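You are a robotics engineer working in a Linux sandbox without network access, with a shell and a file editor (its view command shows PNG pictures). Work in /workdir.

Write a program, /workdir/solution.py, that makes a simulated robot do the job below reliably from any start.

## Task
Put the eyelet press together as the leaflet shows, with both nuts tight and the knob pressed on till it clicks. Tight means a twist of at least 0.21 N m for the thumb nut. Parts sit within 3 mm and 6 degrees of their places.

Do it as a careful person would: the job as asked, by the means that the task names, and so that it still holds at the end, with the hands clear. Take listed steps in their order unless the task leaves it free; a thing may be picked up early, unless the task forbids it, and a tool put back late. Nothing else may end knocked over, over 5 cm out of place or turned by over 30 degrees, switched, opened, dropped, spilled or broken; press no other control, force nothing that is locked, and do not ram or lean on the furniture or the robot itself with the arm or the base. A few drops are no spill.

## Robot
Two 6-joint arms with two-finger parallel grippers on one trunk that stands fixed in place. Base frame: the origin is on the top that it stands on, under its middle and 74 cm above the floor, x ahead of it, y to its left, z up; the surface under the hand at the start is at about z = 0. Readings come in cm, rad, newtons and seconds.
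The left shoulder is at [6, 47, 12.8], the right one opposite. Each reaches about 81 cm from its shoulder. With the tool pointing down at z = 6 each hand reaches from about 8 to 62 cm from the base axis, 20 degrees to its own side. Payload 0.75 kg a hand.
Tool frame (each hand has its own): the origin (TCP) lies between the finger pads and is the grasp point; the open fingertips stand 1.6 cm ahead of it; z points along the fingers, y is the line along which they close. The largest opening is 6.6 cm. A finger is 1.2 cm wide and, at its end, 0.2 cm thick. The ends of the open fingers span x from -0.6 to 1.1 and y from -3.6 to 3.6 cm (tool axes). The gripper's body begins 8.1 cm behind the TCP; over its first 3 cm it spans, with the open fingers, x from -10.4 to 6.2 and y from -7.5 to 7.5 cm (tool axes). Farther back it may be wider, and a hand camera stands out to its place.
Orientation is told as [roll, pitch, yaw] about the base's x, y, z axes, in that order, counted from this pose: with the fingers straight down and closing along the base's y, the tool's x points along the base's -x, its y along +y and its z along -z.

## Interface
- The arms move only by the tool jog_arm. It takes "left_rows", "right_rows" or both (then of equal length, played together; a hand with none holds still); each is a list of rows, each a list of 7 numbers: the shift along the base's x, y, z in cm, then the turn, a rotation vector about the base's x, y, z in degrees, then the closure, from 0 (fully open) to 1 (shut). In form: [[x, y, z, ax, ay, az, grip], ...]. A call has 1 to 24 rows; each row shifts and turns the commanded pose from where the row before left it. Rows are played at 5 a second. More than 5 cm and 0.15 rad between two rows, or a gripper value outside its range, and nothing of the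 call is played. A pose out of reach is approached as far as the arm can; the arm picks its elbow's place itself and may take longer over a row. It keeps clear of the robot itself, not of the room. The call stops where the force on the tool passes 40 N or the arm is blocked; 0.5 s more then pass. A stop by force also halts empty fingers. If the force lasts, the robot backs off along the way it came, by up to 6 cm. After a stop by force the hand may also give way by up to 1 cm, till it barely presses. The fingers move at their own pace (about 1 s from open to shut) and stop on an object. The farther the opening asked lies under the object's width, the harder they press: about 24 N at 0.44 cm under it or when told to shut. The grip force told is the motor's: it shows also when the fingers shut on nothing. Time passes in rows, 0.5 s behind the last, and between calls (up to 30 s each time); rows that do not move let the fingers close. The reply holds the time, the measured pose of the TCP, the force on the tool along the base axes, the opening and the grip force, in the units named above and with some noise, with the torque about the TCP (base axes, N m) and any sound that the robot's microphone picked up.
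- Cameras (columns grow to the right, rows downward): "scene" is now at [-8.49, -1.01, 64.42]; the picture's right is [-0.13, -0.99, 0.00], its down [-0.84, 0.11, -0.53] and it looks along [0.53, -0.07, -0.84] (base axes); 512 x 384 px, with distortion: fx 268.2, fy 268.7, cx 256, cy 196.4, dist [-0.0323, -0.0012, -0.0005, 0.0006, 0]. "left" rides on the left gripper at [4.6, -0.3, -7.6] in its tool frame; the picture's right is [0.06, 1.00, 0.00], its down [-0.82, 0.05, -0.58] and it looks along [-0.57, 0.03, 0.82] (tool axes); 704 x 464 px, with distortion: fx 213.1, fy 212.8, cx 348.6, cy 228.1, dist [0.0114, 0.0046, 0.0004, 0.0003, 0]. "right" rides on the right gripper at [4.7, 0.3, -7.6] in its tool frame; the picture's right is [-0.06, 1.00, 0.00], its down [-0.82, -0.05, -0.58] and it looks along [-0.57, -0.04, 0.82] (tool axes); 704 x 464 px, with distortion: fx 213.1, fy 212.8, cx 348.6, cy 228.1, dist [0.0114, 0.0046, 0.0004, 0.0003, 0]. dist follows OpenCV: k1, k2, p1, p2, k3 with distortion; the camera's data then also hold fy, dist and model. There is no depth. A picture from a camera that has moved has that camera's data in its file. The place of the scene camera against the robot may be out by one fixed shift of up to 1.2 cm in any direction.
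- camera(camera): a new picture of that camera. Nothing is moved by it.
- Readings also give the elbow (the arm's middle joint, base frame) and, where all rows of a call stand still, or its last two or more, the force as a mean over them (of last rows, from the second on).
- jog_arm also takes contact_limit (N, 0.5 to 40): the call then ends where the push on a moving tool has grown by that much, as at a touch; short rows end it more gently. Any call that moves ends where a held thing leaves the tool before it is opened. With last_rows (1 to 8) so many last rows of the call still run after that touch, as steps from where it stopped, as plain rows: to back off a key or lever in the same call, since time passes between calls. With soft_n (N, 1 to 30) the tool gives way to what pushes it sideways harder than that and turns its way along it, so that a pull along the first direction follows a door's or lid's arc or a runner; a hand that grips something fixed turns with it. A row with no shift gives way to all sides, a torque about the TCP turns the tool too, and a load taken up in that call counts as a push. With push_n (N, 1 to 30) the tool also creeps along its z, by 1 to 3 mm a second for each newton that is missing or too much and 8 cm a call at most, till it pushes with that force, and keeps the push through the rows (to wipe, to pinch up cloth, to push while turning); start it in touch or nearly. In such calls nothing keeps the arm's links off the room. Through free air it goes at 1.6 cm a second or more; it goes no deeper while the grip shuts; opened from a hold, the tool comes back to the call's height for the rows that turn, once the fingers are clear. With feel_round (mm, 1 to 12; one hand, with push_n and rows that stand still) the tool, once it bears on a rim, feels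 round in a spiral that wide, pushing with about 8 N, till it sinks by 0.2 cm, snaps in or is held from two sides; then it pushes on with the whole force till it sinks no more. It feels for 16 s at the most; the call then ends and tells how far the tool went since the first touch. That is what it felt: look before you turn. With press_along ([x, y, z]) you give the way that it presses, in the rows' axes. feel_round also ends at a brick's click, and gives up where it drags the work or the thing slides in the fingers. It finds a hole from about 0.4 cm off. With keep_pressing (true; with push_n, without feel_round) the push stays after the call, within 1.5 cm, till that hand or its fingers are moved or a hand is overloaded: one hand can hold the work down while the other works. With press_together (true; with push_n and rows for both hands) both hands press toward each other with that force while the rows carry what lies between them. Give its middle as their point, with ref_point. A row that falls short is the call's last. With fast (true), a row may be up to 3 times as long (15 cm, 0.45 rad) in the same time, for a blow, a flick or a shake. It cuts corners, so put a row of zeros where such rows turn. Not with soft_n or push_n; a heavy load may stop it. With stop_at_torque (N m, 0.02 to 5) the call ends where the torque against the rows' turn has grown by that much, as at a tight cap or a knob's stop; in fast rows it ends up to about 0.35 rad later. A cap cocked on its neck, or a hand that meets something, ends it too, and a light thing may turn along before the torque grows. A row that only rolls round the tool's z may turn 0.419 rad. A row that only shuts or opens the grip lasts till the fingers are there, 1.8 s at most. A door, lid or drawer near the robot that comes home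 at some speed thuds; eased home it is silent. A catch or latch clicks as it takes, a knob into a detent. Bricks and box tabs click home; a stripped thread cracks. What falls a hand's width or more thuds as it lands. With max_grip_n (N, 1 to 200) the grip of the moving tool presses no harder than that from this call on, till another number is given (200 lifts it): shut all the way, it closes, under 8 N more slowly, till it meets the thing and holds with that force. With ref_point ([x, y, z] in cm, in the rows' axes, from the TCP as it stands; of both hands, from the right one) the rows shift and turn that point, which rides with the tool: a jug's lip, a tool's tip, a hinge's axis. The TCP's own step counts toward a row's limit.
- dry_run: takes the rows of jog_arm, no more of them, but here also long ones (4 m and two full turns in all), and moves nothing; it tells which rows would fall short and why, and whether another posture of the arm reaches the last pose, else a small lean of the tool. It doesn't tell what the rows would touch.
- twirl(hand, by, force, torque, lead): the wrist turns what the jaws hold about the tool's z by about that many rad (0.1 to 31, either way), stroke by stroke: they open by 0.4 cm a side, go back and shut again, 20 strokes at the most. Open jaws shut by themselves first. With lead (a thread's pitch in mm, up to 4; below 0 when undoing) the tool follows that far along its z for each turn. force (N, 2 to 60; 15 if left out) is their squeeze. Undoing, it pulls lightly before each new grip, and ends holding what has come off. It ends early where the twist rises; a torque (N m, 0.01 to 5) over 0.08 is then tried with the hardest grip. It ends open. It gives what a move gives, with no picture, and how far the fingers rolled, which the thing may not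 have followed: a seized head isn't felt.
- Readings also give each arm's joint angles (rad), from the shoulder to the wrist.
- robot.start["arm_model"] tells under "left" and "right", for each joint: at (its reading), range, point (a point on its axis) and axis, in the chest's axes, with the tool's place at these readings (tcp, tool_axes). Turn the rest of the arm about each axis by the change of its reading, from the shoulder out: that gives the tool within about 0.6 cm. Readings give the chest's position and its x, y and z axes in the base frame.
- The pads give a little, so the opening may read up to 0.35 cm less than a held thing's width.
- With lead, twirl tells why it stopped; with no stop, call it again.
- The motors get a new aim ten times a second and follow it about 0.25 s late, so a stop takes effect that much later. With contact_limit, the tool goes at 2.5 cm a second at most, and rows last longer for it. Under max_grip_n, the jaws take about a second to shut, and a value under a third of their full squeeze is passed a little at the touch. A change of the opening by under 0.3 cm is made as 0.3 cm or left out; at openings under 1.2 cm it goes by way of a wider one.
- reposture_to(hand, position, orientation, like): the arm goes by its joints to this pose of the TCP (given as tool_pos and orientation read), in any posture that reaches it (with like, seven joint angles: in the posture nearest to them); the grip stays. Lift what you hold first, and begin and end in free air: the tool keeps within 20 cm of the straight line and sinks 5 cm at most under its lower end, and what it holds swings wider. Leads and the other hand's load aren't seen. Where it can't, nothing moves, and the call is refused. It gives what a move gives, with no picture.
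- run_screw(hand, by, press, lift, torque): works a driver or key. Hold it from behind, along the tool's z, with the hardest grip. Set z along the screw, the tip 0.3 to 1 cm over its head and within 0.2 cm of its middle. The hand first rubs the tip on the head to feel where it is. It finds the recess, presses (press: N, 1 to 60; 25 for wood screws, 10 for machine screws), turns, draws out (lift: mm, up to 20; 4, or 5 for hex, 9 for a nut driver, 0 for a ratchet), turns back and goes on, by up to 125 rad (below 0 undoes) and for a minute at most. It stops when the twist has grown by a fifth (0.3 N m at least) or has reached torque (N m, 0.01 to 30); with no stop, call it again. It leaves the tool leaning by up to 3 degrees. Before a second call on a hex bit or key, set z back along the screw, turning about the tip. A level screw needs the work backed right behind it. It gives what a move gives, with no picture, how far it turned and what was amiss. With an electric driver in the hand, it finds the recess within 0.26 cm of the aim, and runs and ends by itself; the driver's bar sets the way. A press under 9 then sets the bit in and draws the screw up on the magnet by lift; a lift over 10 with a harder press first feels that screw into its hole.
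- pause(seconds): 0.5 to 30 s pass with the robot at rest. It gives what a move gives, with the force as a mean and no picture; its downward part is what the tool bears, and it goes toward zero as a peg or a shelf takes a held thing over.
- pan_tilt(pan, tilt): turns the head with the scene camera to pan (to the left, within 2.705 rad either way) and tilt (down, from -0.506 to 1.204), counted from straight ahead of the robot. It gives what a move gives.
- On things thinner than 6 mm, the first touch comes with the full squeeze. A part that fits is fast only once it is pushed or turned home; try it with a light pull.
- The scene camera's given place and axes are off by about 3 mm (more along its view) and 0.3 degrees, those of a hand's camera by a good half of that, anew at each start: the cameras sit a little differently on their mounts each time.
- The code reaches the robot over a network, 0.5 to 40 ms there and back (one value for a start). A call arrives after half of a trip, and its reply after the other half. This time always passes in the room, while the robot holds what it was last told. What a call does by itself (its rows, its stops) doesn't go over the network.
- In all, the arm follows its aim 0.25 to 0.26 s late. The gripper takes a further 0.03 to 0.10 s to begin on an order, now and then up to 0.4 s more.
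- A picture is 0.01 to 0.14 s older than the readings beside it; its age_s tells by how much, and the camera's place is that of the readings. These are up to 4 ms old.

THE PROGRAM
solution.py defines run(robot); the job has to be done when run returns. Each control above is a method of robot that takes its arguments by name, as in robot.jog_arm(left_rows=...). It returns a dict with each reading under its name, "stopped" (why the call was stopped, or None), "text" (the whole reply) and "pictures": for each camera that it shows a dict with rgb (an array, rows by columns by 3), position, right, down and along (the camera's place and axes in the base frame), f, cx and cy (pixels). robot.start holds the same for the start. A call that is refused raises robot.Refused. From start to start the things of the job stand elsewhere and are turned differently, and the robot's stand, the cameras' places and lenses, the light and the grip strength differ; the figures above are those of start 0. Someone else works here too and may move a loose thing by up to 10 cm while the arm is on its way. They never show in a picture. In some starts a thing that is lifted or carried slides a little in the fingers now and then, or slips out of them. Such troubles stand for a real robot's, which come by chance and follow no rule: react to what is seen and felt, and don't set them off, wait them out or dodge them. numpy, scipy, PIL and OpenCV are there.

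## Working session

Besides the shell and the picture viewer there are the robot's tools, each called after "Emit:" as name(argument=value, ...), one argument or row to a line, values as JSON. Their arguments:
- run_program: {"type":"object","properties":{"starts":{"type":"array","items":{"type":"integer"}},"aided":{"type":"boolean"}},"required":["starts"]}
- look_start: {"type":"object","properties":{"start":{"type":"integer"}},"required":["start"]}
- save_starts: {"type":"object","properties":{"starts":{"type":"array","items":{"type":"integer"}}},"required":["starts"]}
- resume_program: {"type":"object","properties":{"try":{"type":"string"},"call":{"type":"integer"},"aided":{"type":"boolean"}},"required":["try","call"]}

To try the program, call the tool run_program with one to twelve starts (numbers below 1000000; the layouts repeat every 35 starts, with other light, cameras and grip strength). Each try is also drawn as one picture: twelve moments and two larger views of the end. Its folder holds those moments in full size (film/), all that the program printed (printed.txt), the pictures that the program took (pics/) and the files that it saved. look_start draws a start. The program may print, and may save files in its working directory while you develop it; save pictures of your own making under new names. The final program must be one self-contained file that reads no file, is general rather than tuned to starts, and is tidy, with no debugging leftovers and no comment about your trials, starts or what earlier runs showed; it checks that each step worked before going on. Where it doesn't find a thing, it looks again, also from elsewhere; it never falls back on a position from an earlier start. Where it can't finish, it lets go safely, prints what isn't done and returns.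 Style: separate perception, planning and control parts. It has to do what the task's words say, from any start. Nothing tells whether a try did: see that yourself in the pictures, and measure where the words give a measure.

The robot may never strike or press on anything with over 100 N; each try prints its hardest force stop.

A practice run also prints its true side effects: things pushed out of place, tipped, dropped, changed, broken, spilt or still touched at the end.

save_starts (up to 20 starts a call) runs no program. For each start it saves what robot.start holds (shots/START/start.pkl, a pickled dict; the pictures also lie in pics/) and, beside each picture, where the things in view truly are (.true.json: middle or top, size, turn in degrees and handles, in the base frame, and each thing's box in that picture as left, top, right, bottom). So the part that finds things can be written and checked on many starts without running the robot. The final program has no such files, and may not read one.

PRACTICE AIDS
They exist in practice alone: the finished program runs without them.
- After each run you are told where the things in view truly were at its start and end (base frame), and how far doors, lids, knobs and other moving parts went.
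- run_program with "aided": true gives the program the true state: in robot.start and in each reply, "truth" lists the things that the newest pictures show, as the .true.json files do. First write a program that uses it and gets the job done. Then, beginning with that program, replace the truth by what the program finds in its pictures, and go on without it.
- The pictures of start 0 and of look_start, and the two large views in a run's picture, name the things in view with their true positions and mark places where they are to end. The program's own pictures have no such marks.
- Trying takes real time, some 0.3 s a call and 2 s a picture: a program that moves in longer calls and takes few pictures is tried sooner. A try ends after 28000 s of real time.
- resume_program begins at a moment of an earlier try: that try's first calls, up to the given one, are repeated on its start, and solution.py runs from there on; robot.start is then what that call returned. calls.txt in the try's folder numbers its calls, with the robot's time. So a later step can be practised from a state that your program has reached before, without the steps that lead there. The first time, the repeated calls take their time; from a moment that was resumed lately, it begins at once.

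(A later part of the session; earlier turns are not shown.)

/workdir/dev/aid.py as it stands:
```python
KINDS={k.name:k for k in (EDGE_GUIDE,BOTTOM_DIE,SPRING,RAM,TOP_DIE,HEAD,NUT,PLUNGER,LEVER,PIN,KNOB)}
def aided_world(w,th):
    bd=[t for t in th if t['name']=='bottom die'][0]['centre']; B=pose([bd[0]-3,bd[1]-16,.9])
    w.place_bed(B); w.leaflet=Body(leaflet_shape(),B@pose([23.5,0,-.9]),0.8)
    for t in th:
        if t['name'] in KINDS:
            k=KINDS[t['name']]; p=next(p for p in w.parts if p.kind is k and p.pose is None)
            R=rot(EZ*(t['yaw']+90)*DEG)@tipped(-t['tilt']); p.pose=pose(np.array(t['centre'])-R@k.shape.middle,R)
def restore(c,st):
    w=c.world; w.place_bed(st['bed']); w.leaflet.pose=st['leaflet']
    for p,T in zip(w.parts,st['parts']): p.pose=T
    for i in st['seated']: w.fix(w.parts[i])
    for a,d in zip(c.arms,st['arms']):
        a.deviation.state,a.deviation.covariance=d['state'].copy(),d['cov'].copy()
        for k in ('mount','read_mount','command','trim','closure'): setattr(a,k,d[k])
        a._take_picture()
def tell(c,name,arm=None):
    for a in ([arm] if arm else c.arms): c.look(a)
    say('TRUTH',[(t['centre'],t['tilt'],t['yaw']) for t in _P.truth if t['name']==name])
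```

```bash
cd /workdir && cat src/a_geom.py src/b_parts.py src/c_robot.py
```

```text
import contextlib
import itertools
import math
from dataclasses import dataclass
from functools import cached_property, lru_cache

import cv2
import numpy as np

# ======================================================================================
# Geometry. Lengths are in cm, angles in rad, poses are 4 x 4 matrices.
# ======================================================================================

EX, EY, EZ = np.eye(3)
DEG = np.pi / 180
norm = np.linalg.norm


def unit(v):
    v = np.asarray(v, float)
    return v / np.maximum(norm(v, axis=-1, keepdims=True), 1e-12)


def rot(vector):
    return cv2.Rodrigues(np.asarray(vector, float))[0]


def rotvec(matrix):
    return cv2.Rodrigues(np.ascontiguousarray(matrix[:3, :3]))[0].ravel()


def pose(position=(0, 0, 0), rotation=None):
    T = np.eye(4)
    T[:3, 3] = position
    if rotation is not None:
        T[:3, :3] = rotation
    return T


def inv(T):
    return pose(-T[:3, :3].T @ T[:3, 3], T[:3, :3].T)


def apply(T, points):
    return np.asarray(points) @ T[:3, :3].T + T[:3, 3]


def shifted(T, shift):
    return pose(T[:3, 3] + shift, T[:3, :3])


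def nudged(T, step):
    """T shifted by step[:3] and turned about its own origin by step[3:], in world axes."""
    return pose(T[:3, 3] + step[:3], rot(step[3:]) @ T[:3, :3])


def gap(A, B):
    """The step that nudges pose A to pose B."""
    return np.r_[B[:3, 3] - A[:3, 3], rotvec(B[:3, :3] @ A[:3, :3].T)]


def swing(a, b):
    """The shortest rotation that takes direction a to direction b."""
    a, b = unit(a), unit(b)
    axis = np.cross(a, b)
    if norm(axis) < 1e-9:
        axis = np.cross(a, EX if abs(a[0]) < 0.9 else EY)
    return rot(unit(axis) * angle_between(a, b))


def angle_between(a, b):
    return float(np.arccos(np.clip(unit(a) @ unit(b), -1, 1)))


def yaw_of(T):
    return float(np.arctan2(T[1, 0], T[0, 0]))


class Shape:
    """A rigid thing made of convex blocks and cylinders, with the edges that a camera sees."""

    FACES = 12

    def __init__(self, spacing=0.08):
        self.spacing = spacing
        self.blocks = np.zeros((0, self.FACES, 4))   # face normals and offsets
        self.cylinders = np.zeros((0, 5))            # middle, half length, radius
        self.edges = np.zeros((0, 14))               # point, tangent, two normals, two weights
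        self.flanks = np.zeros((0, 7))               # x, y, z, radius, normal (out, up), weight
        self.corners = np.zeros((0, 3))

    def _edge(self, points, tangent, normal_a, normal_b, outline, crease):
        n = len(points)
        columns = [np.broadcast_to(c, (n, 3)) for c in (points, tangent, normal_a, normal_b)]
        rows = np.hstack(columns + [np.broadcast_to([outline, crease], (n, 2))])
        self.edges = np.vstack([self.edges, rows])

    def _steps(self, length):
        n = max(1, int(round(length / self.spacing)))
        return (np.arange(n)[:, None] + 0.5) / n

    def line(self, a, b, normal_a, normal_b, outline=1.0, crease=1.0):
        a, b = np.asarray(a, float), np.asarray(b, float)
        self._edge(a + self._steps(norm(b - a)) * (b - a), unit(b - a), normal_a, normal_b,
                   outline, crease)
        return self

    def ring(self, centre, normal, radius, weight=1.0):
        """The rim of a hole in a flat face."""
        phi = 2 * np.pi * self._steps(2 * np.pi * radius)
        u, v, _ = swing(EZ, normal).T
        out = np.cos(phi) * u + np.sin(phi) * v
        self._edge(centre + radius * out, np.cross(normal, out), normal, normal, weight, weight)
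        return self

    def loft(self, bottom, top, weight=1.0, crease=0.5):
        """A convex block between two polygons that have equally many corners."""
        bottom, top = np.asarray(bottom, float), np.asarray(top, float)
        n, middle = len(bottom), (bottom + top).mean(0) / 2
        faces = [np.array([bottom[i - 1], bottom[i], top[i], top[i - 1]]) for i in range(n)]
        planes = []
        for face in faces + [bottom, top]:
            normal = unit(np.cross(face, np.roll(face, -1, 0)).sum(0))
            normal *= np.sign(normal @ (face.mean(0) - middle))
            planes.append(np.r_[normal, (face @ normal).max()])
        planes = np.array(planes)
        self.blocks = np.vstack([self.blocks, planes[None, np.arange(self.FACES) % (n + 2)]])
        self.corners = np.vstack([self.corners, bottom, top])
        for i in range(n):
            for a, b, other in ((bottom[i - 1], bottom[i], n), (top[i - 1], top[i], n + 1),
                                (bottom[i], top[i], (i + 1) % n)):
                self.line(a, b, planes[i, :3], planes[other, :3], weight, weight * crease)
        return self

    def box(self, x, y, z, **weights):
        plan = [(x[0], y[0]), (x[1], y[0]), (x[1], y[1]), (x[0], y[1])]
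        return self.loft([(*p, z[0]) for p in plan], [(*p, z[1]) for p in plan], **weights)

    def lathe(self, profile, at=(0, 0), weight=1.0, crease=0.5):
        """A turned solid about an upright axis; profile lists (radius, z) from the bottom up."""
        profile = np.array([(0, profile[0][1]), *profile, (0, profile[-1][1])], float)
        runs = np.diff(profile, axis=0)
        normals = unit(runs[:, ::-1] * [1, -1])
        for start, run, normal in zip(profile, runs, normals):
            if run[1] > 0:
                radius, z = start + run / 2
                row = [*at, z, run[1] / 2, radius - abs(run[0]) / 2]
                self.cylinders = np.vstack([self.cylinders, row])
                rows = [[*at, z, r, *normal, weight] for r, z in start + self._steps(norm(run)) * run]
                self.flanks = np.vstack([self.flanks, rows])
        for (radius, z), below, above in zip(profile[1:], normals, normals[1:]):
            phi = 2 * np.pi * self._steps(2 * np.pi * radius)
            out = np.cos(phi) * EX + np.sin(phi) * EY
            circle = np.r_[at, z] + radius * out
            sharp = below @ above < 0.75
            self._edge(circle, np.cross(EZ, out), below[0] * out + below[1] * EZ,
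                       above[0] * out + above[1] * EZ, weight, weight * crease * sharp)
            self.corners = np.vstack([self.corners, circle[::max(1, len(circle) // 16)]])
        return self

    def contour(self, eye):
        """Points, tangents, outward normals and weights of the edges that face the eye."""
        e = self.edges
        sight = unit(eye - e[:, :3])
        a, b = (sight * e[:, 6:9]).sum(1), (sight * e[:, 9:12]).sum(1)
        outline = (a > 0) != (b > 0)
        weight = np.where(outline, e[:, 12], e[:, 13] * (np.minimum(a, b) > 0.12))
        outward = (e[:, 6:9] + e[:, 9:12]) * outline[:, None]
        found = [np.c_[e[:, :6], outward, weight]]
        f = self.flanks
        to_eye = eye - f[:, :3]
        cosine = (f[:, 3] - f[:, 5] / f[:, 4] * to_eye[:, 2]) / (norm(to_eye[:, :2], axis=1) + 1e-9)
        f, to_eye, cosine = (v[np.abs(cosine) < 1] for v in (f, to_eye, cosine))
        for side in (-1, 1):
            phi = (np.arctan2(to_eye[:, 1], to_eye[:, 0]) + side * np.arccos(cosine))[:, None]
            out = np.cos(phi) * EX + np.sin(phi) * EY
            found.append(np.c_[f[:, :3] + f[:, 3:4] * out, f[:, 4:5] * EZ - f[:, 5:6] * out,
                               f[:, 4:5] * out + f[:, 5:6] * EZ, f[:, 6]])
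        found = np.vstack([rows[rows[:, 9] > 0] for rows in found])
        return found[:, :3], found[:, 3:6], found[:, 6:9], found[:, 9]

    def entry(self, eye, points, grow):
        """How far along each sight line from eye to a point (1 at the point) the shape begins."""
        ray = points - eye
        planes, c = self.blocks, self.cylinders
        speed = planes[..., :3] @ ray.T + 1e-12
        t = (planes[..., 3] + grow - planes[..., :3] @ eye)[..., None] / speed
        near, far = np.where(speed < 0, t, 0).max(1), np.where(speed > 0, t, np.inf).min(1)

        start, climb = eye - c[:, :3], ray[:, 2] + 1e-12
        t0, t1 = ((side * (c[:, 3:4] + grow) - start[:, 2:]) / climb for side in (-1, 1))
        a, b = (ray[:, :2] ** 2).sum(1) + 1e-12, start[:, :2] @ ray[:, :2].T
        outside = (start[:, :2] ** 2).sum(1) - (c[:, 4] + grow) ** 2
        root = np.sqrt(np.maximum(b ** 2 - a * outside[:, None], 0))
        near = np.vstack([near, np.maximum(np.minimum(t0, t1), (-b - root) / a)]).clip(0)
        far = np.vstack([far, np.minimum(np.maximum(t0, t1), (root - b) / a)])
        return np.where(near < far, near, np.inf).min(0)

    def distance(self, points):
        """A lower bound of each point's distance from the shape; below zero inside it."""
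        planes, c = self.blocks, self.cylinders
        from_blocks = (planes[..., :3] @ points.T - planes[..., 3:]).max(1)
        across = np.hypot(points[:, 0] - c[:, :1], points[:, 1] - c[:, 1:2]) - c[:, 4:]
        along = np.abs(points[:, 2] - c[:, 2:3]) - c[:, 3:4]
        from_cylinders = np.where((across > 0) & (along > 0), np.hypot(across, along),
                                  np.maximum(across, along))
        return np.vstack([from_blocks, from_cylinders]).min(0)

    @cached_property
    def middle(self):
        return (self.corners.min(0) + self.corners.max(0)) / 2

    @cached_property
    def radius(self):
        return norm(self.corners - self.middle, axis=1).max()

    @cached_property
    def skeleton(self):
        """The corners, and points along the edges and flanks, for collision checks."""
        f = self.flanks
        sides = [f[:, :3] + f[:, 3:4] * out for out in (EX, EY, -EX, -EY)]
        points = np.vstack([self.edges[:, :3], *sides])
        kept = np.unique(np.round(points / 0.8), axis=0, return_index=True)[1]
        return np.vstack([self.corners, points[kept]])


class Body:
    """A shape at a pose. Moving things keep at least berth away from it."""

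    def __init__(self, shape, at, berth=0.15, colours=("grey",)):
        self.shape, self.pose, self.berth, self.colours = shape, at, berth, colours

    @property
    def middle(self):
        return apply(self.pose, self.shape.middle)

    @property
    def corners(self):
        return apply(self.pose, self.shape.corners)

    @property
    def skeleton(self):
        return apply(self.pose, self.shape.skeleton)

    def local(self, points):
        return (points - self.pose[:3, 3]) @ self.pose[:3, :3]

    def distance(self, points):
        return self.shape.distance(self.local(points))

    def hides(self, eye, points, grow):
        """Which points the body, grown by a margin, hides from the eye."""
        ray, to_middle = points - eye, self.middle - eye
        nearest = (ray @ to_middle / (ray * ray).sum(1)).clip(0, 1)
        hidden = norm(nearest[:, None] * ray - to_middle, axis=1) < self.shape.radius + grow
        if hidden.any():
            hidden[hidden] = self.shape.entry(self.local(eye), self.local(points[hidden]), grow) < 1
        return hidden


# ======================================================================================
# The kit. Each part goes in along its own -z, with its leading end at z = 0.
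# ======================================================================================

BOARD_TOP = 0.9
BOARD_X, BOARD_Y = (-11.5, 21.5), (-38, 38)
POSTS = (6.2, -6.2)
BED_TOP, SHOULDER, STUD_TOP = 2.2, 11.2, 14.8
PIVOT = 4.9


def bed_shape():
    shape = Shape(0.1).box((-5.5, 5.5), (-9.5, 9.5), (0, BED_TOP)).ring(BED_TOP * EZ, EZ, 0.65)
    for y in POSTS:
        shape.lathe([(0.7, BED_TOP), (0.7, SHOULDER - 0.06), (0.64, SHOULDER), (0.4, SHOULDER),
                     (0.4, STUD_TOP - 0.1), (0.3, STUD_TOP)], (0, y))
        shape.lathe([(0.3, BED_TOP), (0.3, BED_TOP + 1.3)], (3.8, np.sign(y) * 2.8), weight=0.3)
    label = [(x, y, BED_TOP) for x, y in ((-4.9, -4), (-3.5, -4), (-3.5, 4), (-4.9, 4))]
    for i in range(4):
        shape.line(label[i - 1], label[i], EZ, EZ)
    return shape


def board_shape():
    """The board with its die block, pegs, pin rest and cleats, in the frame of the bed."""
    shape = Shape(0.2).box(BOARD_X, BOARD_Y, (-BOARD_TOP, 0), weight=0.5)
    shape.box((1.2, 4.8), (13.5, 30.5), (0, 4.0), weight=0.3)
    for y in (16, 22, 28):
        shape.ring(np.array([3, y, 4.0]), EZ, 0.72, weight=0.5)
    for y in (17, 23):
        shape.lathe([(0.6, 0), (0.6, 2.0)], (-6, y), weight=0)
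    shape.box((3.3, 6.8), (-26.9, -25.1), (0, 2.0), weight=0)
    for side in (-1, 1):
        shape.box((-6.6, 6.6), (side * 7.5, side * 10.7), (0, 0.8), weight=0)
    return shape


def leaflet_shape():
    section = [(0, 0), (19.3, 0), (14.5, 26.5)]
    return Shape(0.3).loft(*([(x, y, z) for x, z in section] for y in (-21, 21)), crease=0)


def surroundings_shape():
    """What lies beyond the surveyed part of the bench, in the frame of the bed."""
    shape = Shape(2).box((42, 50), (-90, 90), (0, 60), weight=0)
    for side in (-1, 1):
        shape.box((-30, 42), (side * 64, side * 90), (0, 12), weight=0)
        shape.box((21, 42), (side * 41, side * 64), (0, 8), weight=0)
    return shape


def bar_shape(width, length, height, holes):
    shape = Shape().box((-width / 2, width / 2), (-length / 2, length / 2), (0, height))
    for y, radius in holes:
        shape.ring(y * EY + height * EZ, EZ, radius).ring(y * EY, -EZ, radius)
    return shape


def head_shape():
    shape = bar_shape(4.2, 16.4, 1.8, [(-6.2, 0.45), (0, 0.65), (6.2, 0.45)])
    for side in (-1, 1):
        shape.box((side * 1.3, side * 2.1), (-1.6, 1.6), (1.8, 6.2))
        shape.ring(side * 2.1 * EX + PIVOT * EZ, side * EX, 0.45)
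        shape.ring(side * 1.3 * EX + PIVOT * EZ, -side * EX, 0.45)
    return shape


def lever_shape():
    half = [(1.1, 0), (1.69, 0.48), (2.0, 1.5), (1.69, 2.68), (1.1, 3.1)]
    section = half + [(-y, z) for y, z in reversed(half)]
    shape = Shape().loft(*([(x, y, z) for y, z in section] for x in (-1.24, 1.24)))
    shape.lathe([(0.65, 3.1), (0.65, 7.92), (0.57, 8.0), (0.4, 8.0), (0.4, 9.1), (0.3, 9.2)])
    for side in (-1, 1):
        shape.ring(side * 1.24 * EX + 1.5 * EZ, side * EX, 0.47)
    return shape


def turned_shape(profile, top_hole=0.0, bottom_hole=0.0):
    shape = Shape(0.06).lathe(profile)
    if top_hole:
        shape.ring(profile[-1][1] * EZ, EZ, top_hole)
    if bottom_hole:
        shape.ring(np.zeros(3), -EZ, bottom_hole)
    return shape


def tipped(degrees, about=EY):
    return rot(about * degrees * DEG)


def turns(count, either_way_up=False):
    """The rotations about its middle that leave a part as it was."""
    spins = [rot(EZ * 2 * np.pi * i / count) for i in range(count)]
    return spins + [spin @ tipped(180) for spin in spins if either_way_up]


@dataclass
class Looks:
    colours: tuple
    clarity: float                  # the share of its edges that pictures show as a rule
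    brightness: tuple = (0, 999)


@dataclass(eq=False)
class Kind:
    name: str
    shape: Shape
    looks: Looks
    turns: list     # its symmetries
    rests: list     # the ways in which it can lie; it may be set down in the first two
    holds: list     # where the pads may take it: height on its axis, closing direction, width
    asides: tuple = (0.0,)      # how far to the side of its axis they may do so

    @property
    def is_round(self):
        return len(self.turns) > 4

    @cached_property
    def symmetries(self):
        return [pose(self.shape.middle - R @ self.shape.middle, R) for R in self.turns]

    @cached_property
    def filling(self):
        """Points that fill it evenly."""
        ticks = np.arange(-8.25, 8.3, 0.5)
        points = self.shape.middle + list(itertools.product(ticks, repeat=3))
        return points[self.shape.distance(points) < 0.1]

    def attitudes(self, rest, degrees):
        """The different rotations that a way of resting allows, so many degrees apart."""
        found = []
        for yaw in range(0, 360, degrees):
            R = tipped(yaw, EZ) @ rest
            if not any(np.abs(R @ self.turns - known).max((1, 2)).min() < 1e-6 for known in found):
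                found.append(R)
        return found

    def resting(self, rotation, spot):
        """The pose in which it rests, so rotated, with its middle over a spot of a flat surface."""
        x, y, _ = rotation @ self.shape.middle
        return pose(spot - [x, y, (self.shape.corners @ rotation[2]).min()], rotation)


UPRIGHT, LYING, INVERTED = tipped(0), tipped(90), tipped(180)

EDGE_GUIDE = Kind(
    "edge guide", bar_shape(1.4, 8.4, 1.8, [(-2.8, 0.35), (2.8, 0.35)]),
    Looks(("grey",), 0.88, (130, 999)), turns(2, True), [UPRIGHT, tipped(90, EX), LYING],
    [(0.9, EX, 1.4), (0.9, EZ, 1.8)], (0, -1.5, 1.5, -3, 3))
BOTTOM_DIE = Kind(
    "bottom die",
    turned_shape([(0.5, 0), (0.6, 0.1), (0.6, 1.4), (1.4, 1.4), (1.4, 2.9), (1.3, 3.0),
                  (0.5, 3.0), (0.3, 3.4)]),
    Looks(("brass",), 0.75), turns(24), [UPRIGHT, LYING, tipped(31), tipped(158)], [(2.2, EY, 2.8)])
SPRING = Kind(
    "return spring", turned_shape([(1.0, 0), (1.12, 0.1), (1.12, 4.5), (1.0, 4.6)], 0.88, 0.88),
    Looks(("grey",), 0.57), turns(24, True), [UPRIGHT, LYING], [(3.3, EY, 2.3)])
RAM = Kind(
    "ram bar", bar_shape(3.2, 16.4, 1.6, [(-6.2, 0.75), (0, 0.65), (6.2, 0.75)]),
    Looks(("orange",), 0.9), turns(2, True), [UPRIGHT, tipped(90, EX), LYING],
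    [(0.8, EX, 3.2), (0.8, EZ, 1.6)], (0, -1.5, 1.5, -3, 3))
TOP_DIE = Kind(
    "top die", turned_shape([(0.5, 0), (0.6, 0.1), (0.6, 3.4), (1.2, 3.4), (1.2, 4.5), (1.1, 4.6)]),
    Looks(("grey",), 0.75, (0, 135)), turns(24), [UPRIGHT, tipped(80), INVERTED], [(4.1, EY, 2.4)])
HEAD = Kind(
    "press head", head_shape(),
    Looks(("blue",), 0.76), turns(2), [UPRIGHT, LYING, INVERTED, tipped(146, EX)], [(4.0, EX, 4.2)])
NUT = Kind(
    "thumb nut", turned_shape([(0.85, 0), (0.85, 0.4), (1.4, 0.4), (1.4, 1.5)], 0.43, 0.43),
    Looks(("brass",), 0.82), turns(24), [UPRIGHT, LYING, INVERTED, tipped(20), tipped(45)],
    [(0.95, EY, 2.8)])
PLUNGER = Kind(
    "plunger",
    turned_shape([(0.5, 0), (0.6, 0.1), (0.6, 3.85), (1.05, 3.85), (1.05, 4.9), (0.95, 5.0)]),
    Looks(("grey",), 0.68, (100, 999)), turns(24), [UPRIGHT, tipped(83), INVERTED],
    [(4.5, EY, 2.1)])
LEVER = Kind(
    "cam lever", lever_shape(),
    Looks(("grey",), 0.75), turns(2), [UPRIGHT, LYING, tipped(103, EX)],
    [(5.6, rot(EZ * a * DEG) @ EX, 1.3) for a in range(0, 180, 30)])
PIN = Kind(
    "pivot pin",
    turned_shape([(0.3, 0), (0.4, 0.1), (0.4, 4.7), (0.8, 4.7), (0.8, 6.42), (0.72, 6.5)]),
    Looks(("brass", "grey"), 0.74), turns(24), [tipped(86), INVERTED, tipped(117)],
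    [(5.65, EY, 1.6)])
KNOB = Kind(
    "lever knob",
    turned_shape([(1.1, 0), (1.1, 1.3), (1.5, 1.8), (1.5, 3.0), (1.15, 3.6)], bottom_hole=0.43),
    Looks(("red",), 0.76), turns(24), [UPRIGHT, LYING, INVERTED], [(2.4, EY, 3.0)])


class Part(Body):
    """One part of the kit. Its pose is None while its place is not known."""

    def __init__(self, kind, at=None):
        super().__init__(kind.shape, at, 0.35, kind.looks.colours)
        self.kind = kind
        self.tilt_doubt = 0.35      # degrees
        self.setbacks = 0

    @property
    def likeness_needed(self):
        """How well pictures have to bear the part out; less so once it has been looked for anew."""
        return 0.72 - 0.05 * min(self.setbacks, 3)

    def nearest_twin(self, at, target):
        """The pose that looks like at and is turned most nearly like target."""
        twin = max((at @ S for S in self.kind.symmetries),
                   key=lambda T: np.trace(T[:3, :3].T @ target[:3, :3]))
        if self.kind.is_round:
            twin[:3, :3] = swing(target[:3, 2], twin[:3, 2]) @ target[:3, :3]
        return twin


@dataclass(eq=False)
class Step:
    """One step of the leaflet."""

    kind: Kind
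    seat: np.ndarray        # the part's place, in the frame of the bed
    gates: tuple            # how far short of its place it has to thread into or onto something
    drop: float = 0.0       # how far short of its place it may be let go, to slide home by itself
    host: Kind = None       # the part whose hole or rod takes it, where that is not the bed
    snug: float = 0.0       # how far short of its place it rests till it is turned or pressed home
    push: float = 0.0       # the force in N with which it may be worked in


LEAFLET = [
    Step(EDGE_GUIDE, pose([3.8, 0, BED_TOP]), (1.3,)),
    Step(BOTTOM_DIE, pose([0, 0, 0.8]), (1.4,)),
    *(Step(SPRING, pose([0, y, BED_TOP]), (12.6, 9.0), 3.0) for y in POSTS),
    Step(RAM, pose([0, 0, 6.8]), (8.0, 4.4)),
    Step(TOP_DIE, pose([0, 0, 5.0]), (3.4,), 1.0, RAM),
    Step(HEAD, pose([0, 0, SHOULDER]), (3.6,)),
    *(Step(NUT, pose([0, y, 13.0]), (1.8,), 1.0, snug=0.75) for y in POSTS),
    Step(PLUNGER, pose([0, 0, 9.6]), (3.4,), 2.8, HEAD),
    Step(LEVER, pose([0, 0, 14.6]), (2.8,), 0.0, HEAD),
    Step(PIN, pose([2.6, 0, SHOULDER + PIVOT], tipped(-90)), (4.7,), 0.0, HEAD, push=5),
    Step(KNOB, pose([0, 0, 22.6]), (1.2,), 0.3, LEVER, 0.3),
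]


# ======================================================================================
# The robot: kinematics and bulk of an arm.
# ======================================================================================

FULL_OPENING = 6.6
FINGERTIP = 1.6
POINTING_DOWN = np.diag([-1.0, 1.0, -1.0])


@lru_cache(maxsize=None)
def finger_shape(side):
    def section(x0, x1, inner, thickness, z):
        y0, y1 = side * inner, side * (inner + thickness)
        return [(x0, y0, z), (x1, y0, z), (x1, y1, z), (x0, y1, z)]

    tip, root = section(-0.2, 0.805, 0.014, 0.17, 1.617), section(-2.2, 1.936, 0.566, 2.057, -4)
    knuckle, slide = section(-2.8, 3.2, 0.7, 2.1, -5.6), section(-2.8, 2.8, 0.7, 2.1, -8.1)
    return (Shape(0.1).loft(tip, root, crease=0).loft(root, knuckle, weight=0)
            .loft(knuckle, slide, weight=0))


def fingers_at(tool, opening):
    return [Body(finger_shape(side), tool @ pose(side * opening / 2 * EY), 2.2) for side in (-1, 1)]


GRIPPER = (Shape(0.8).box((-2.3, 2.1), (-7.5, 7.5), (-11, -8.1)).box((-2.3, 2.1), (-4, 4), (-9, -7.3))
           .box((2, 6.2), (-0.9, 0.9), (-9.8, -7.6)).box((-10.6, -6), (-2.2, 2.2), (-13.7, -9))
           .box((-6, -3), (-1.5, 1.5), (-12.5, -10.3)).box((-3.6, 2.4), (-2.8, 2.8), (-22, -11)))
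FOREARM = Shape(0.8).box((-2, 32), (-3.5, 3.5), (-3, 3)).box((-4, 4), (-5.5, 5.5), (-3, 3))
UPPER_ARM = Shape(0.8).box((-2.5, 2.5), (-3, 3), (0, 33)).box((-3, 3), (-5.5, 5.5), (-5, 6))
ARM_BASE = (Shape(0.8).lathe([(10.5, 0), (10.5, 1.2), (7, 1.2), (7, 8)])
            .box((-20, -6), (-6, 6), (0, 5)))
MAST = Body(Shape(0.8).lathe([(5.0, 0), (5.0, 3.3)]).box((-3.6, 3.6), (-3.4, 3.4), (3.3, 5.6))
            .lathe([(3.3, 5.6), (3.3, 9.6)])
            .loft(*([(x + 2.1 * a, 2.1 * b, z) for a, b in ((1, 1), (-1, 1), (-1, -1), (1, -1))]
                    for x, z in ((-0.3, 9.6), (-14, 60))), weight=0), pose(), 0.3)
TABLE = Body(Shape(50).box((-15, 75), (-90, 90), (-3, 0)), pose())


class Linkage:
    """The six joints of one arm, in the posture with the elbow up and the wrist bent down."""

    UPPER, BEND, FORE, HAND = 30.585, 0.196, 30.0, 19.98
    LOWEST = np.array([-3.0, -1.7, 0.5, -2.9, 0.2, -2.95])
    HIGHEST = np.array([3.0, 1.17, 2.95, 2.9, 2.14, 2.95])
    FLANGE = rot(EY * np.pi / 2)
    SOFTNESS = np.array([6.5, 7, 6, 22, 10, 55]) * 1e-5     # rad per N cm

    def __init__(self, side):
        self.shoulder = np.array([6, 47 * side, 12.8])

    def frames(self, q):
        """The poses of upper arm, forearm and tool."""
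        waist = rot(EZ * q[0])
        upper = pose(self.shoulder, waist @ rot(EY * q[1]))
        elbow = apply(upper, self.UPPER * np.array([math.sin(self.BEND), 0, math.cos(self.BEND)]))
        fore = pose(elbow, waist @ rot(EY * (q[1] + q[2] - np.pi / 2)))
        hand = fore[:3, :3] @ rot(EX * q[3]) @ rot(EY * q[4]) @ rot(EX * q[5])
        tcp = apply(fore, self.FORE * EX) + self.HAND * hand[:, 0]
        return upper, fore, pose(tcp, hand @ self.FLANGE)

    def tool(self, q):
        return self.frames(q)[2]

    def joints(self, tool):
        """The joint angles for a tool pose; the elbow is straight where it is out of reach."""
        x, y, z = tool[:3, 3] - self.HAND * tool[:3, 2] - self.shoulder
        waist, out = math.atan2(y, x), math.hypot(x, y)
        a, b = self.UPPER, self.FORE
        c = min(max(math.hypot(out, z), 1.0), a + b - 1e-6)
        lift = math.atan2(out, z) - math.acos((a * a + c * c - b * b) / (2 * a * c)) - self.BEND
        elbow = np.pi - math.acos((a * a + b * b - c * c) / (2 * a * b)) + self.BEND
        fore = rot(EZ * waist) @ rot(EY * (lift + elbow - np.pi / 2))
        m = fore.T @ tool[:3, :3] @ self.FLANGE.T
        return np.array([waist, lift, elbow, math.atan2(m[1, 0], -m[2, 0]),
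                         math.atan2(math.hypot(m[1, 0], m[2, 0]), m[0, 0]),
                         math.atan2(m[0, 1], m[0, 2])])

    def jacobian(self, q):
        here = self.tool(q)
        return np.array([gap(here, self.tool(q + 1e-3 * e)) / 1e-3 for e in np.eye(6)]).T

    def slack(self, q):
        """How far the joints trail their commands when they turn down and when they turn up."""
        def height(q):
            _, fore, tool = self.frames(q)
            return fore[2, 3] / 30 + 0.78 * fore[2, 0] + 0.19 * tool[2, 2]

        weight = (np.array([height(q + 1e-3 * e) for e in np.eye(6)]) - height(q)) / 1e-3
        sag = weight * [0, 14.2, 12.3, 46, 19.8, 0]
        friction = [5.9, 2.1, 5.6, 1.4, 2.0, 4.8] + np.abs(sag) * [0, 0.49, 0.27, 0.3, 0, 0]
        return np.array([sag - friction, sag + friction]) / 1000

    def strain(self, tool):
        """How awkward a tool pose is: near zero when easy, infinite when out of range."""
        q = self.joints(tool)
        room = np.minimum(q - self.LOWEST, self.HIGHEST - q)
        if room.min() < 0:
            return np.inf
        return 3 * ((1 - room / 0.5).clip(0) ** 2).sum() + 0.3 * q[3] ** 2 + 0.06 * q[5] ** 2

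    def bodies(self, tool, opening):
        """Both fingers, the gripper, the forearm, the upper arm and the base."""
        upper, fore, _ = self.frames(self.joints(tool))
        return fingers_at(tool, opening) + [
            Body(GRIPPER, tool, 2.5), Body(FOREARM, fore, 3.0), Body(UPPER_ARM, upper, 2.0),
            Body(ARM_BASE, pose(self.shoulder * [1, 1, 0]), 0.3)]
```

```bash
cd /workdir && cat mk.py dev/wrap.py tr.sh; W=170 ./tr.sh 032_start0 | grep -n -i "stroke\|twisted\|STEP"
```

```text
"""mk.py EXPERIMENT [RUN STEP|end]: build solution.py for development"""
import sys,glob,pickle,numpy as np
src=''.join(open(f).read() for f in sorted(glob.glob('/workdir/src/[a-y]_*.py')))
res='None'
if len(sys.argv)>2:
    log=pickle.load(open(sorted(glob.glob(f'/workdir/runs/{sys.argv[2]}*/log.pkl'),key=len)[0],'rb'))
    e=[e for e in log if (e.get('tag')=='step' and str(e['i'])==sys.argv[3]) or e.get('tag')==sys.argv[3]][0]; print('resume after call',e['n'])
    def r(x):
        if isinstance(x,np.ndarray): return 'np.array(%r)'%x.tolist()
        if isinstance(x,dict): return '{'+','.join('%r:%s'%(k,r(v)) for k,v in x.items())+'}'
        if isinstance(x,list): return '['+','.join(map(r,x))+']'
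        return repr(x)
    res=r(e['state'])
x='' if sys.argv[1]=='-' else '\nRESUME='+res+'\n'+open('/workdir/dev/aid.py').read()+''.join(open(f'/workdir/dev/{n}.py').read() for n in sys.argv[1].split(','))
open('/workdir/solution.py','w').write(src+x+open('/workdir/dev/wrap.py').read())


# ---------------------------------------------------------------- development only
import pickle as _pickle, time as _time, traceback as _tb
class _Proxy:
    def __init__(s, robot):
        s._r = robot; s.Refused = robot.Refused; s.start = robot.start; s.log = [dict(call='start', kw={}, r=s._pack(robot.start), t=_time.time())]; s.n = 0; s.truth = robot.start.get('truth'); s.pics = {}
    def _pack(s, r):
        r = dict(r)
        if r.get('pictures'):
            r['pictures'] = {k: {**p, 'rgb': cv2.imencode('.jpg', p['rgb'][..., ::-1], [cv2.IMWRITE_JPEG_QUALITY, 96, cv2.IMWRITE_JPEG_SAMPLING_FACTOR, cv2.IMWRITE_JPEG_SAMPLING_FACTOR_444])[1], 'jpg': 1} for k, p in r['pictures'].items()}
        return r
    def __getattr__(s, name):
        f = getattr(s._r, name)
        def g(**kw):
            t = _time.time(); s.n += 1
            r = f(**kw); s.log.append(dict(call=name, n=s.n, kw=kw, r=s._pack(r), t=t, dt=_time.time() - t))
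            for p in (r.get('pictures') or {}).values(): p['n'] = s.n
            if r.get('truth'): s.truth = r['truth']; _moved(s.truth)
            extra = [l for l in r.get('text', '').split('\n') if l and not l.startswith(('left_', 'right_', 'time_s', 'chest', 'head pan', 'truth', 'left joints allow', 'right joints allow'))]
            if extra and name != 'camera': say('   >', name, ' | '.join(extra)[:400])
            return r
        return g
_LAST = {}
def _moved(th):
    held = [a.held.kind.name for a in _C[0].arms if a.held] if _C else []
    for t in th:
        c = np.array(t.get('centre') or t.get('top')); old = _LAST.setdefault(t['name'], []); n = 2 if t['name'] in ('thumb nut', 'return spring') else 1
        if t['name'] not in [s.kind.name for s in LEAFLET] + ['press bed', 'press kit board', 'press leaflet']: continue
        d = [norm(c - o['centre']) for o in old]
        if len(old) < n and min(d, default=9) > 1.5: old.append(t); continue
        i = int(np.argmin(d))
        if n == 2 and d[i] > .6 and len(old) == 2:
            same = [k for k in range(2) if any(u is not t and u['name'] == t['name'] and norm(np.array(u['centre']) - old[k]['centre']) < .6 for u in th)]
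            if same: i = 1 - same[0]
        if (d[i] > .45 or abs(t['tilt'] - old[i]['tilt']) > 8):
            if t['name'] not in held: say('   TRUTH', t['name'], old[i]['centre'], '->', t['centre'], t['tilt'], t['yaw'])
            old[i] = t
_P = None; _T = open('trace.txt', 'w')
def say(*a): print(_P.n if _P else 0, *a, file=_T, flush=True)
def note(tag, **k):
    if _P: _P.log.append(dict(call='note', tag=tag, n=_P.n, **k))
def _g(d): return '[%5.1f %5.1f %5.1f mm %4.1f %4.1f %4.1f]' % (*(d[:3] * 10), *(d[3:] / DEG))
def _patch(cls, name):
    def deco(f):
        old = getattr(cls, name); setattr(cls, name, lambda s, *a, **k: f(old, s, *a, **k))
    return deco
_C = []
def _state():
    c = _C[0]; w = c.world
    return dict(bed=w.bed and w.bed.pose, leaflet=w.leaflet and w.leaflet.pose, parts=[p.pose for p in w.parts], seated=[w.parts.index(p) for p in w.seated],
                arms=[dict(pose=a.pose, opening=a.opening, held=a.held and w.parts.index(a.held), state=a.deviation.state.copy(), cov=a.deviation.covariance.copy(), mount=a.mount, read_mount=a.read_mount, command=a.command, trim=a.trim.copy(), closure=a.closure) for a in c.arms])
@_patch(Cell, '__init__')
def _(old, s, *a): old(s, *a); _C[:] = [s]
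@_patch(View, '__init__')
def _(old, s, picture, *a): old(s, picture, *a); s.n = picture.get('n', 0)
@_patch(World, 'register')
def _(old, s, view, *a, **k):
    T = view.pose; fit = old(s, view, *a, **k); say('      register', _g(gap(T, view.pose)), '%.2f' % fit.agreement, sum(map(len, fit.outlines)))
    note('view', pic=view.n, pose=view.pose, before=T, mount=view.mount, state=_state()); return fit
@_patch(Alignment, 'refine')
def _(old, s, *a, **k):
    old(s, *a, **k)
    if isinstance(s.mover, Part) and _R: say('        try', _g(gap(s.start, s.mover.pose)), '%.2f' % s.agreement)
    return s
_R = []
@_patch(World, 'refit')
def _(old, s, part, views, *a, **k):
    if _Q: return old(s, part, views, *a, **k)
    T = part.pose; _R[:] = a[1:]; r = old(s, part, views, *a, **k); _R.clear(); say('     refit', part.kind.name, _g(gap(T, part.nearest_twin(part.pose, T))) if T is not None else "-", '%.2f' % r, 'at', _g(gap(pose(), part.nearest_twin(inv(s.bed.pose) @ part.pose, pose()))), [v.n for v in views])
    note('refit', part=s.parts.index(part) if part in s.parts else None, pics=[v.n for v in views], before=T, state=_state()); return r
_F = []; _Q = []; _S = {}
@_patch(Inventory, '_search')
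def _(old, s, part, g): r = old(s, part, g); _S[part] = r[0]; return r
@_patch(Inventory, 'place_parts')
def _(old, s):
    t = _time.time(); _Q.append(1); old(s); _Q.clear(); note('inventory', state=_state(), pics=[m.view.n for m in s.maps])
    say('INVENTORY', len(s.maps), 'views %.0fs' % (_time.time() - t), *['%s:%.0f%s' % (p.kind.name.split()[-1][:3], 100 * _S[p], 'NONE' if p.pose is None else '' if angle_between(p.pose[:3, 2] * np.sign(p.pose[2, 2] if p.kind in (SPRING, RAM, EDGE_GUIDE) else 1), EZ) < .02 else '/%.0f' % (angle_between(p.pose[:3, 2], EZ) / DEG)) for p in s.world.loose])
@_patch(Arm, 'work_in')
def _(old, s, *a): T = s.pose; old(s, *a); say('    work_in', _g(gap(T, s.pose)))
@_patch(Arm, '_jog')
def _(old, s, *a, **k):
    old(s, *a, **k)
    if _F: _F.append(_F[0]())
def _traced(name):
    @_patch(Arm, name)
    def _(old, s, goal, d, *a, **k):
        point = s.load.pose[:3, 3] if s.load else PAD
        B = np.eye(3) if abs(d[2]) > .99 else swing(EZ, -d); f = lambda: '%.0f,%.0f,%.0f' % tuple((apply(s.pose, point) - apply(goal, point)) @ B * 100 + .0); _F[:] = [f]
        try: return old(s, goal, d, *a, **k)
        finally: say('    ' + name, ' '.join(_F[1:]), '|', '%.1f %.1f %.1f' % tuple(gap(goal, s.pose)[3:] / DEG), 'F', *[e for e in _P.log if e['call'] == 'jog_arm'][-1]['r'][s.name + '_ft_force']); _F.clear()
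_traced('aim'); _traced('slide')
@_patch(Arm, 'follow')
def _(old, s, path): old(s, path); say('       follow', s.name, len(path), _g(gap(path[-1], s.pose)))
@_patch(Arm, 'set_opening')
def _(old, s, o, *a, **k):
    n = _P.n; old(s, o, *a, **k)
    if _P.n > n: say('    opening', s.name, '%.2f -> %.2f' % (o, s.opening))
@_patch(Mishap, '__init__')
def _(old, s, *a): Exception.__init__(s, *a); say('!! MISHAP', *a)
@_patch(Assembler, 'do')
def _(old, s, step, *a):
    say('STEP', LEAFLET.index(step), step.kind.name, 'real %.0f' % (_time.time() - _P.log[0]['t'])); note('step', i=LEAFLET.index(step), state=_state()); return old(s, step, *a)
@_patch(Handler, 'plan')
def _(old, s, *a, **k):
    t = _time.time(); m = old(s, *a, **k); L = s.arms[m.hand].linkage
    f = lambda T: '%s lean %2.0f az %4.0f q5 %4.0f' % (T[:3, 3].round(1), angle_between(T[:3, 2], -EZ) / DEG, np.arctan2(T[1, 2], T[0, 2]) / DEG, L.joints(T)[5] / DEG)
    say('  plan', 'LR'[m.hand], m.grasp.cost, '|', f(m.take), '|', f(m.leave), type(m.target).__name__, '%.1fs' % (_time.time() - t)); return m
@_patch(Fitter, 'stroke')
def _(old, s, arm, tool, *a):
    r = old(s, arm, tool, *a); say('   stroke', np.array(r[0]), r[1], gap(tool, arm.pose)[:3]); return r
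_run = run
def run(robot):
    global _P
    _P = _Proxy(robot); _moved(_P.truth or []); t0 = _time.time()
    np.set_printoptions(precision=2, suppress=True, linewidth=200)
    try: _run(_P)
    except Exception: print(_tb.format_exc().split('\n')[-2]); say(_tb.format_exc())
    finally:
        say('END real %.0f s, in calls %.0f s' % (_time.time() - t0, sum(e.get('dt', 0) for e in _P.log)))
        if _C: note('end', state=_state())
        _pickle.dump(_P.log, open('log.pkl', 'wb'))
#!/bin/bash
# tr.sh RUN [from to]
grep -v "follow\|register\|  try" $(ls -d /workdir/runs/$1 /workdir/runs/$1* 2>/dev/null | head -1)/trace.txt | awk -v a=${2:-0} -v b=${3:-99999} '$1+0>=a && $1+0<=b && $1 ~ /^[0-9]+$/ || /Error/' | sed 's/  */ /g' | cut -c1-${W:-300}
2:40 STEP 0 edge guide real 136
16:66 STEP 1 bottom die real 214
30:96 STEP 2 return spring real 283
48:144 STEP 3 return spring real 391
70:198 STEP 4 ram bar real 539
88:238 STEP 5 top die real 632
103:263 STEP 6 press head real 689
121:295 STEP 7 thumb nut real 790
145:352 stroke [0.07 0.03 0.02 0.07] False [0.04 0.03 0.04]
148:359 stroke [0.05 0.05 0.09 0.1 ] False [ 0.05 0.06 -0.07]
151:366 stroke [0.02 0.05 0.07 0.05] False [ 0.04 0.06 -0.21]
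154:377 stroke [0.06 0.09 0.08 0.07] False [-0.08 0.07 -0.19]
157:384 stroke [0.03 0.05 0.05 0.06] False [-0.04 0.01 -0.1 ]
160:392 stroke [0.07 0.03 0.08 0.05] False [ 0.02 0.07 -0.04]
163:411 stroke [0.06 0.1 0.05 0.05 0.06 0.06 0.02 0.06 0.07 0.07 0.06 0.2 0.28] True [0.26 0.01 0.1 ]
166:422 stroke [ 0.31 0.3 0.28 0.23 0.19 0.15 -0.01] False [-0.01 -0.01 -0.14]
169:433 stroke [0.3 0.32 0.27 0.23 0.15 0.14 0.06] False [ 0.04 0.08 -0.05]
171:436 STEP 8 thumb nut real 1289
192:480 stroke [0.03 0.04 0.08 0.08] False [0.05 0.01 0. ]
195:487 stroke [0.07 0.05 0.07 0.04] False [ 0.01 -0.01 0. ]
198:494 stroke [0.08 0.06 0.07 0. ] False [ 0.04 0.06 -0.03]
201:501 stroke [0.04 0.05 0.02 0.06] False [-0.08 0.02 -0.05]
204:508 stroke [0.13 0.04 0.06 0.1 ] False [-0.01 -0.11 -0.13]
207:515 stroke [0.07 0.07 0.1 0.07] False [-0.11 -0.03 -0.1 ]
210:522 stroke [0.06 0.08 0.07 0.45] True [-0.12 0.18 -0.05]
213:536 stroke [ 0.31 0.26 0.22 0.17 0.08 0.11 -0.03] False [ 0.02 -0.03 0.04]
216:546 stroke [0.27 0.2 0.18 0.17 0.1 0.02 0.04] False [ 0.01 -0.05 0.02]
218:549 STEP 9 plunger real 1609
255:621 STEP 10 cam lever real 1783
273:656 STEP 11 pivot pin real 1865
292:698 STEP 12 lever knob real 1977
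```

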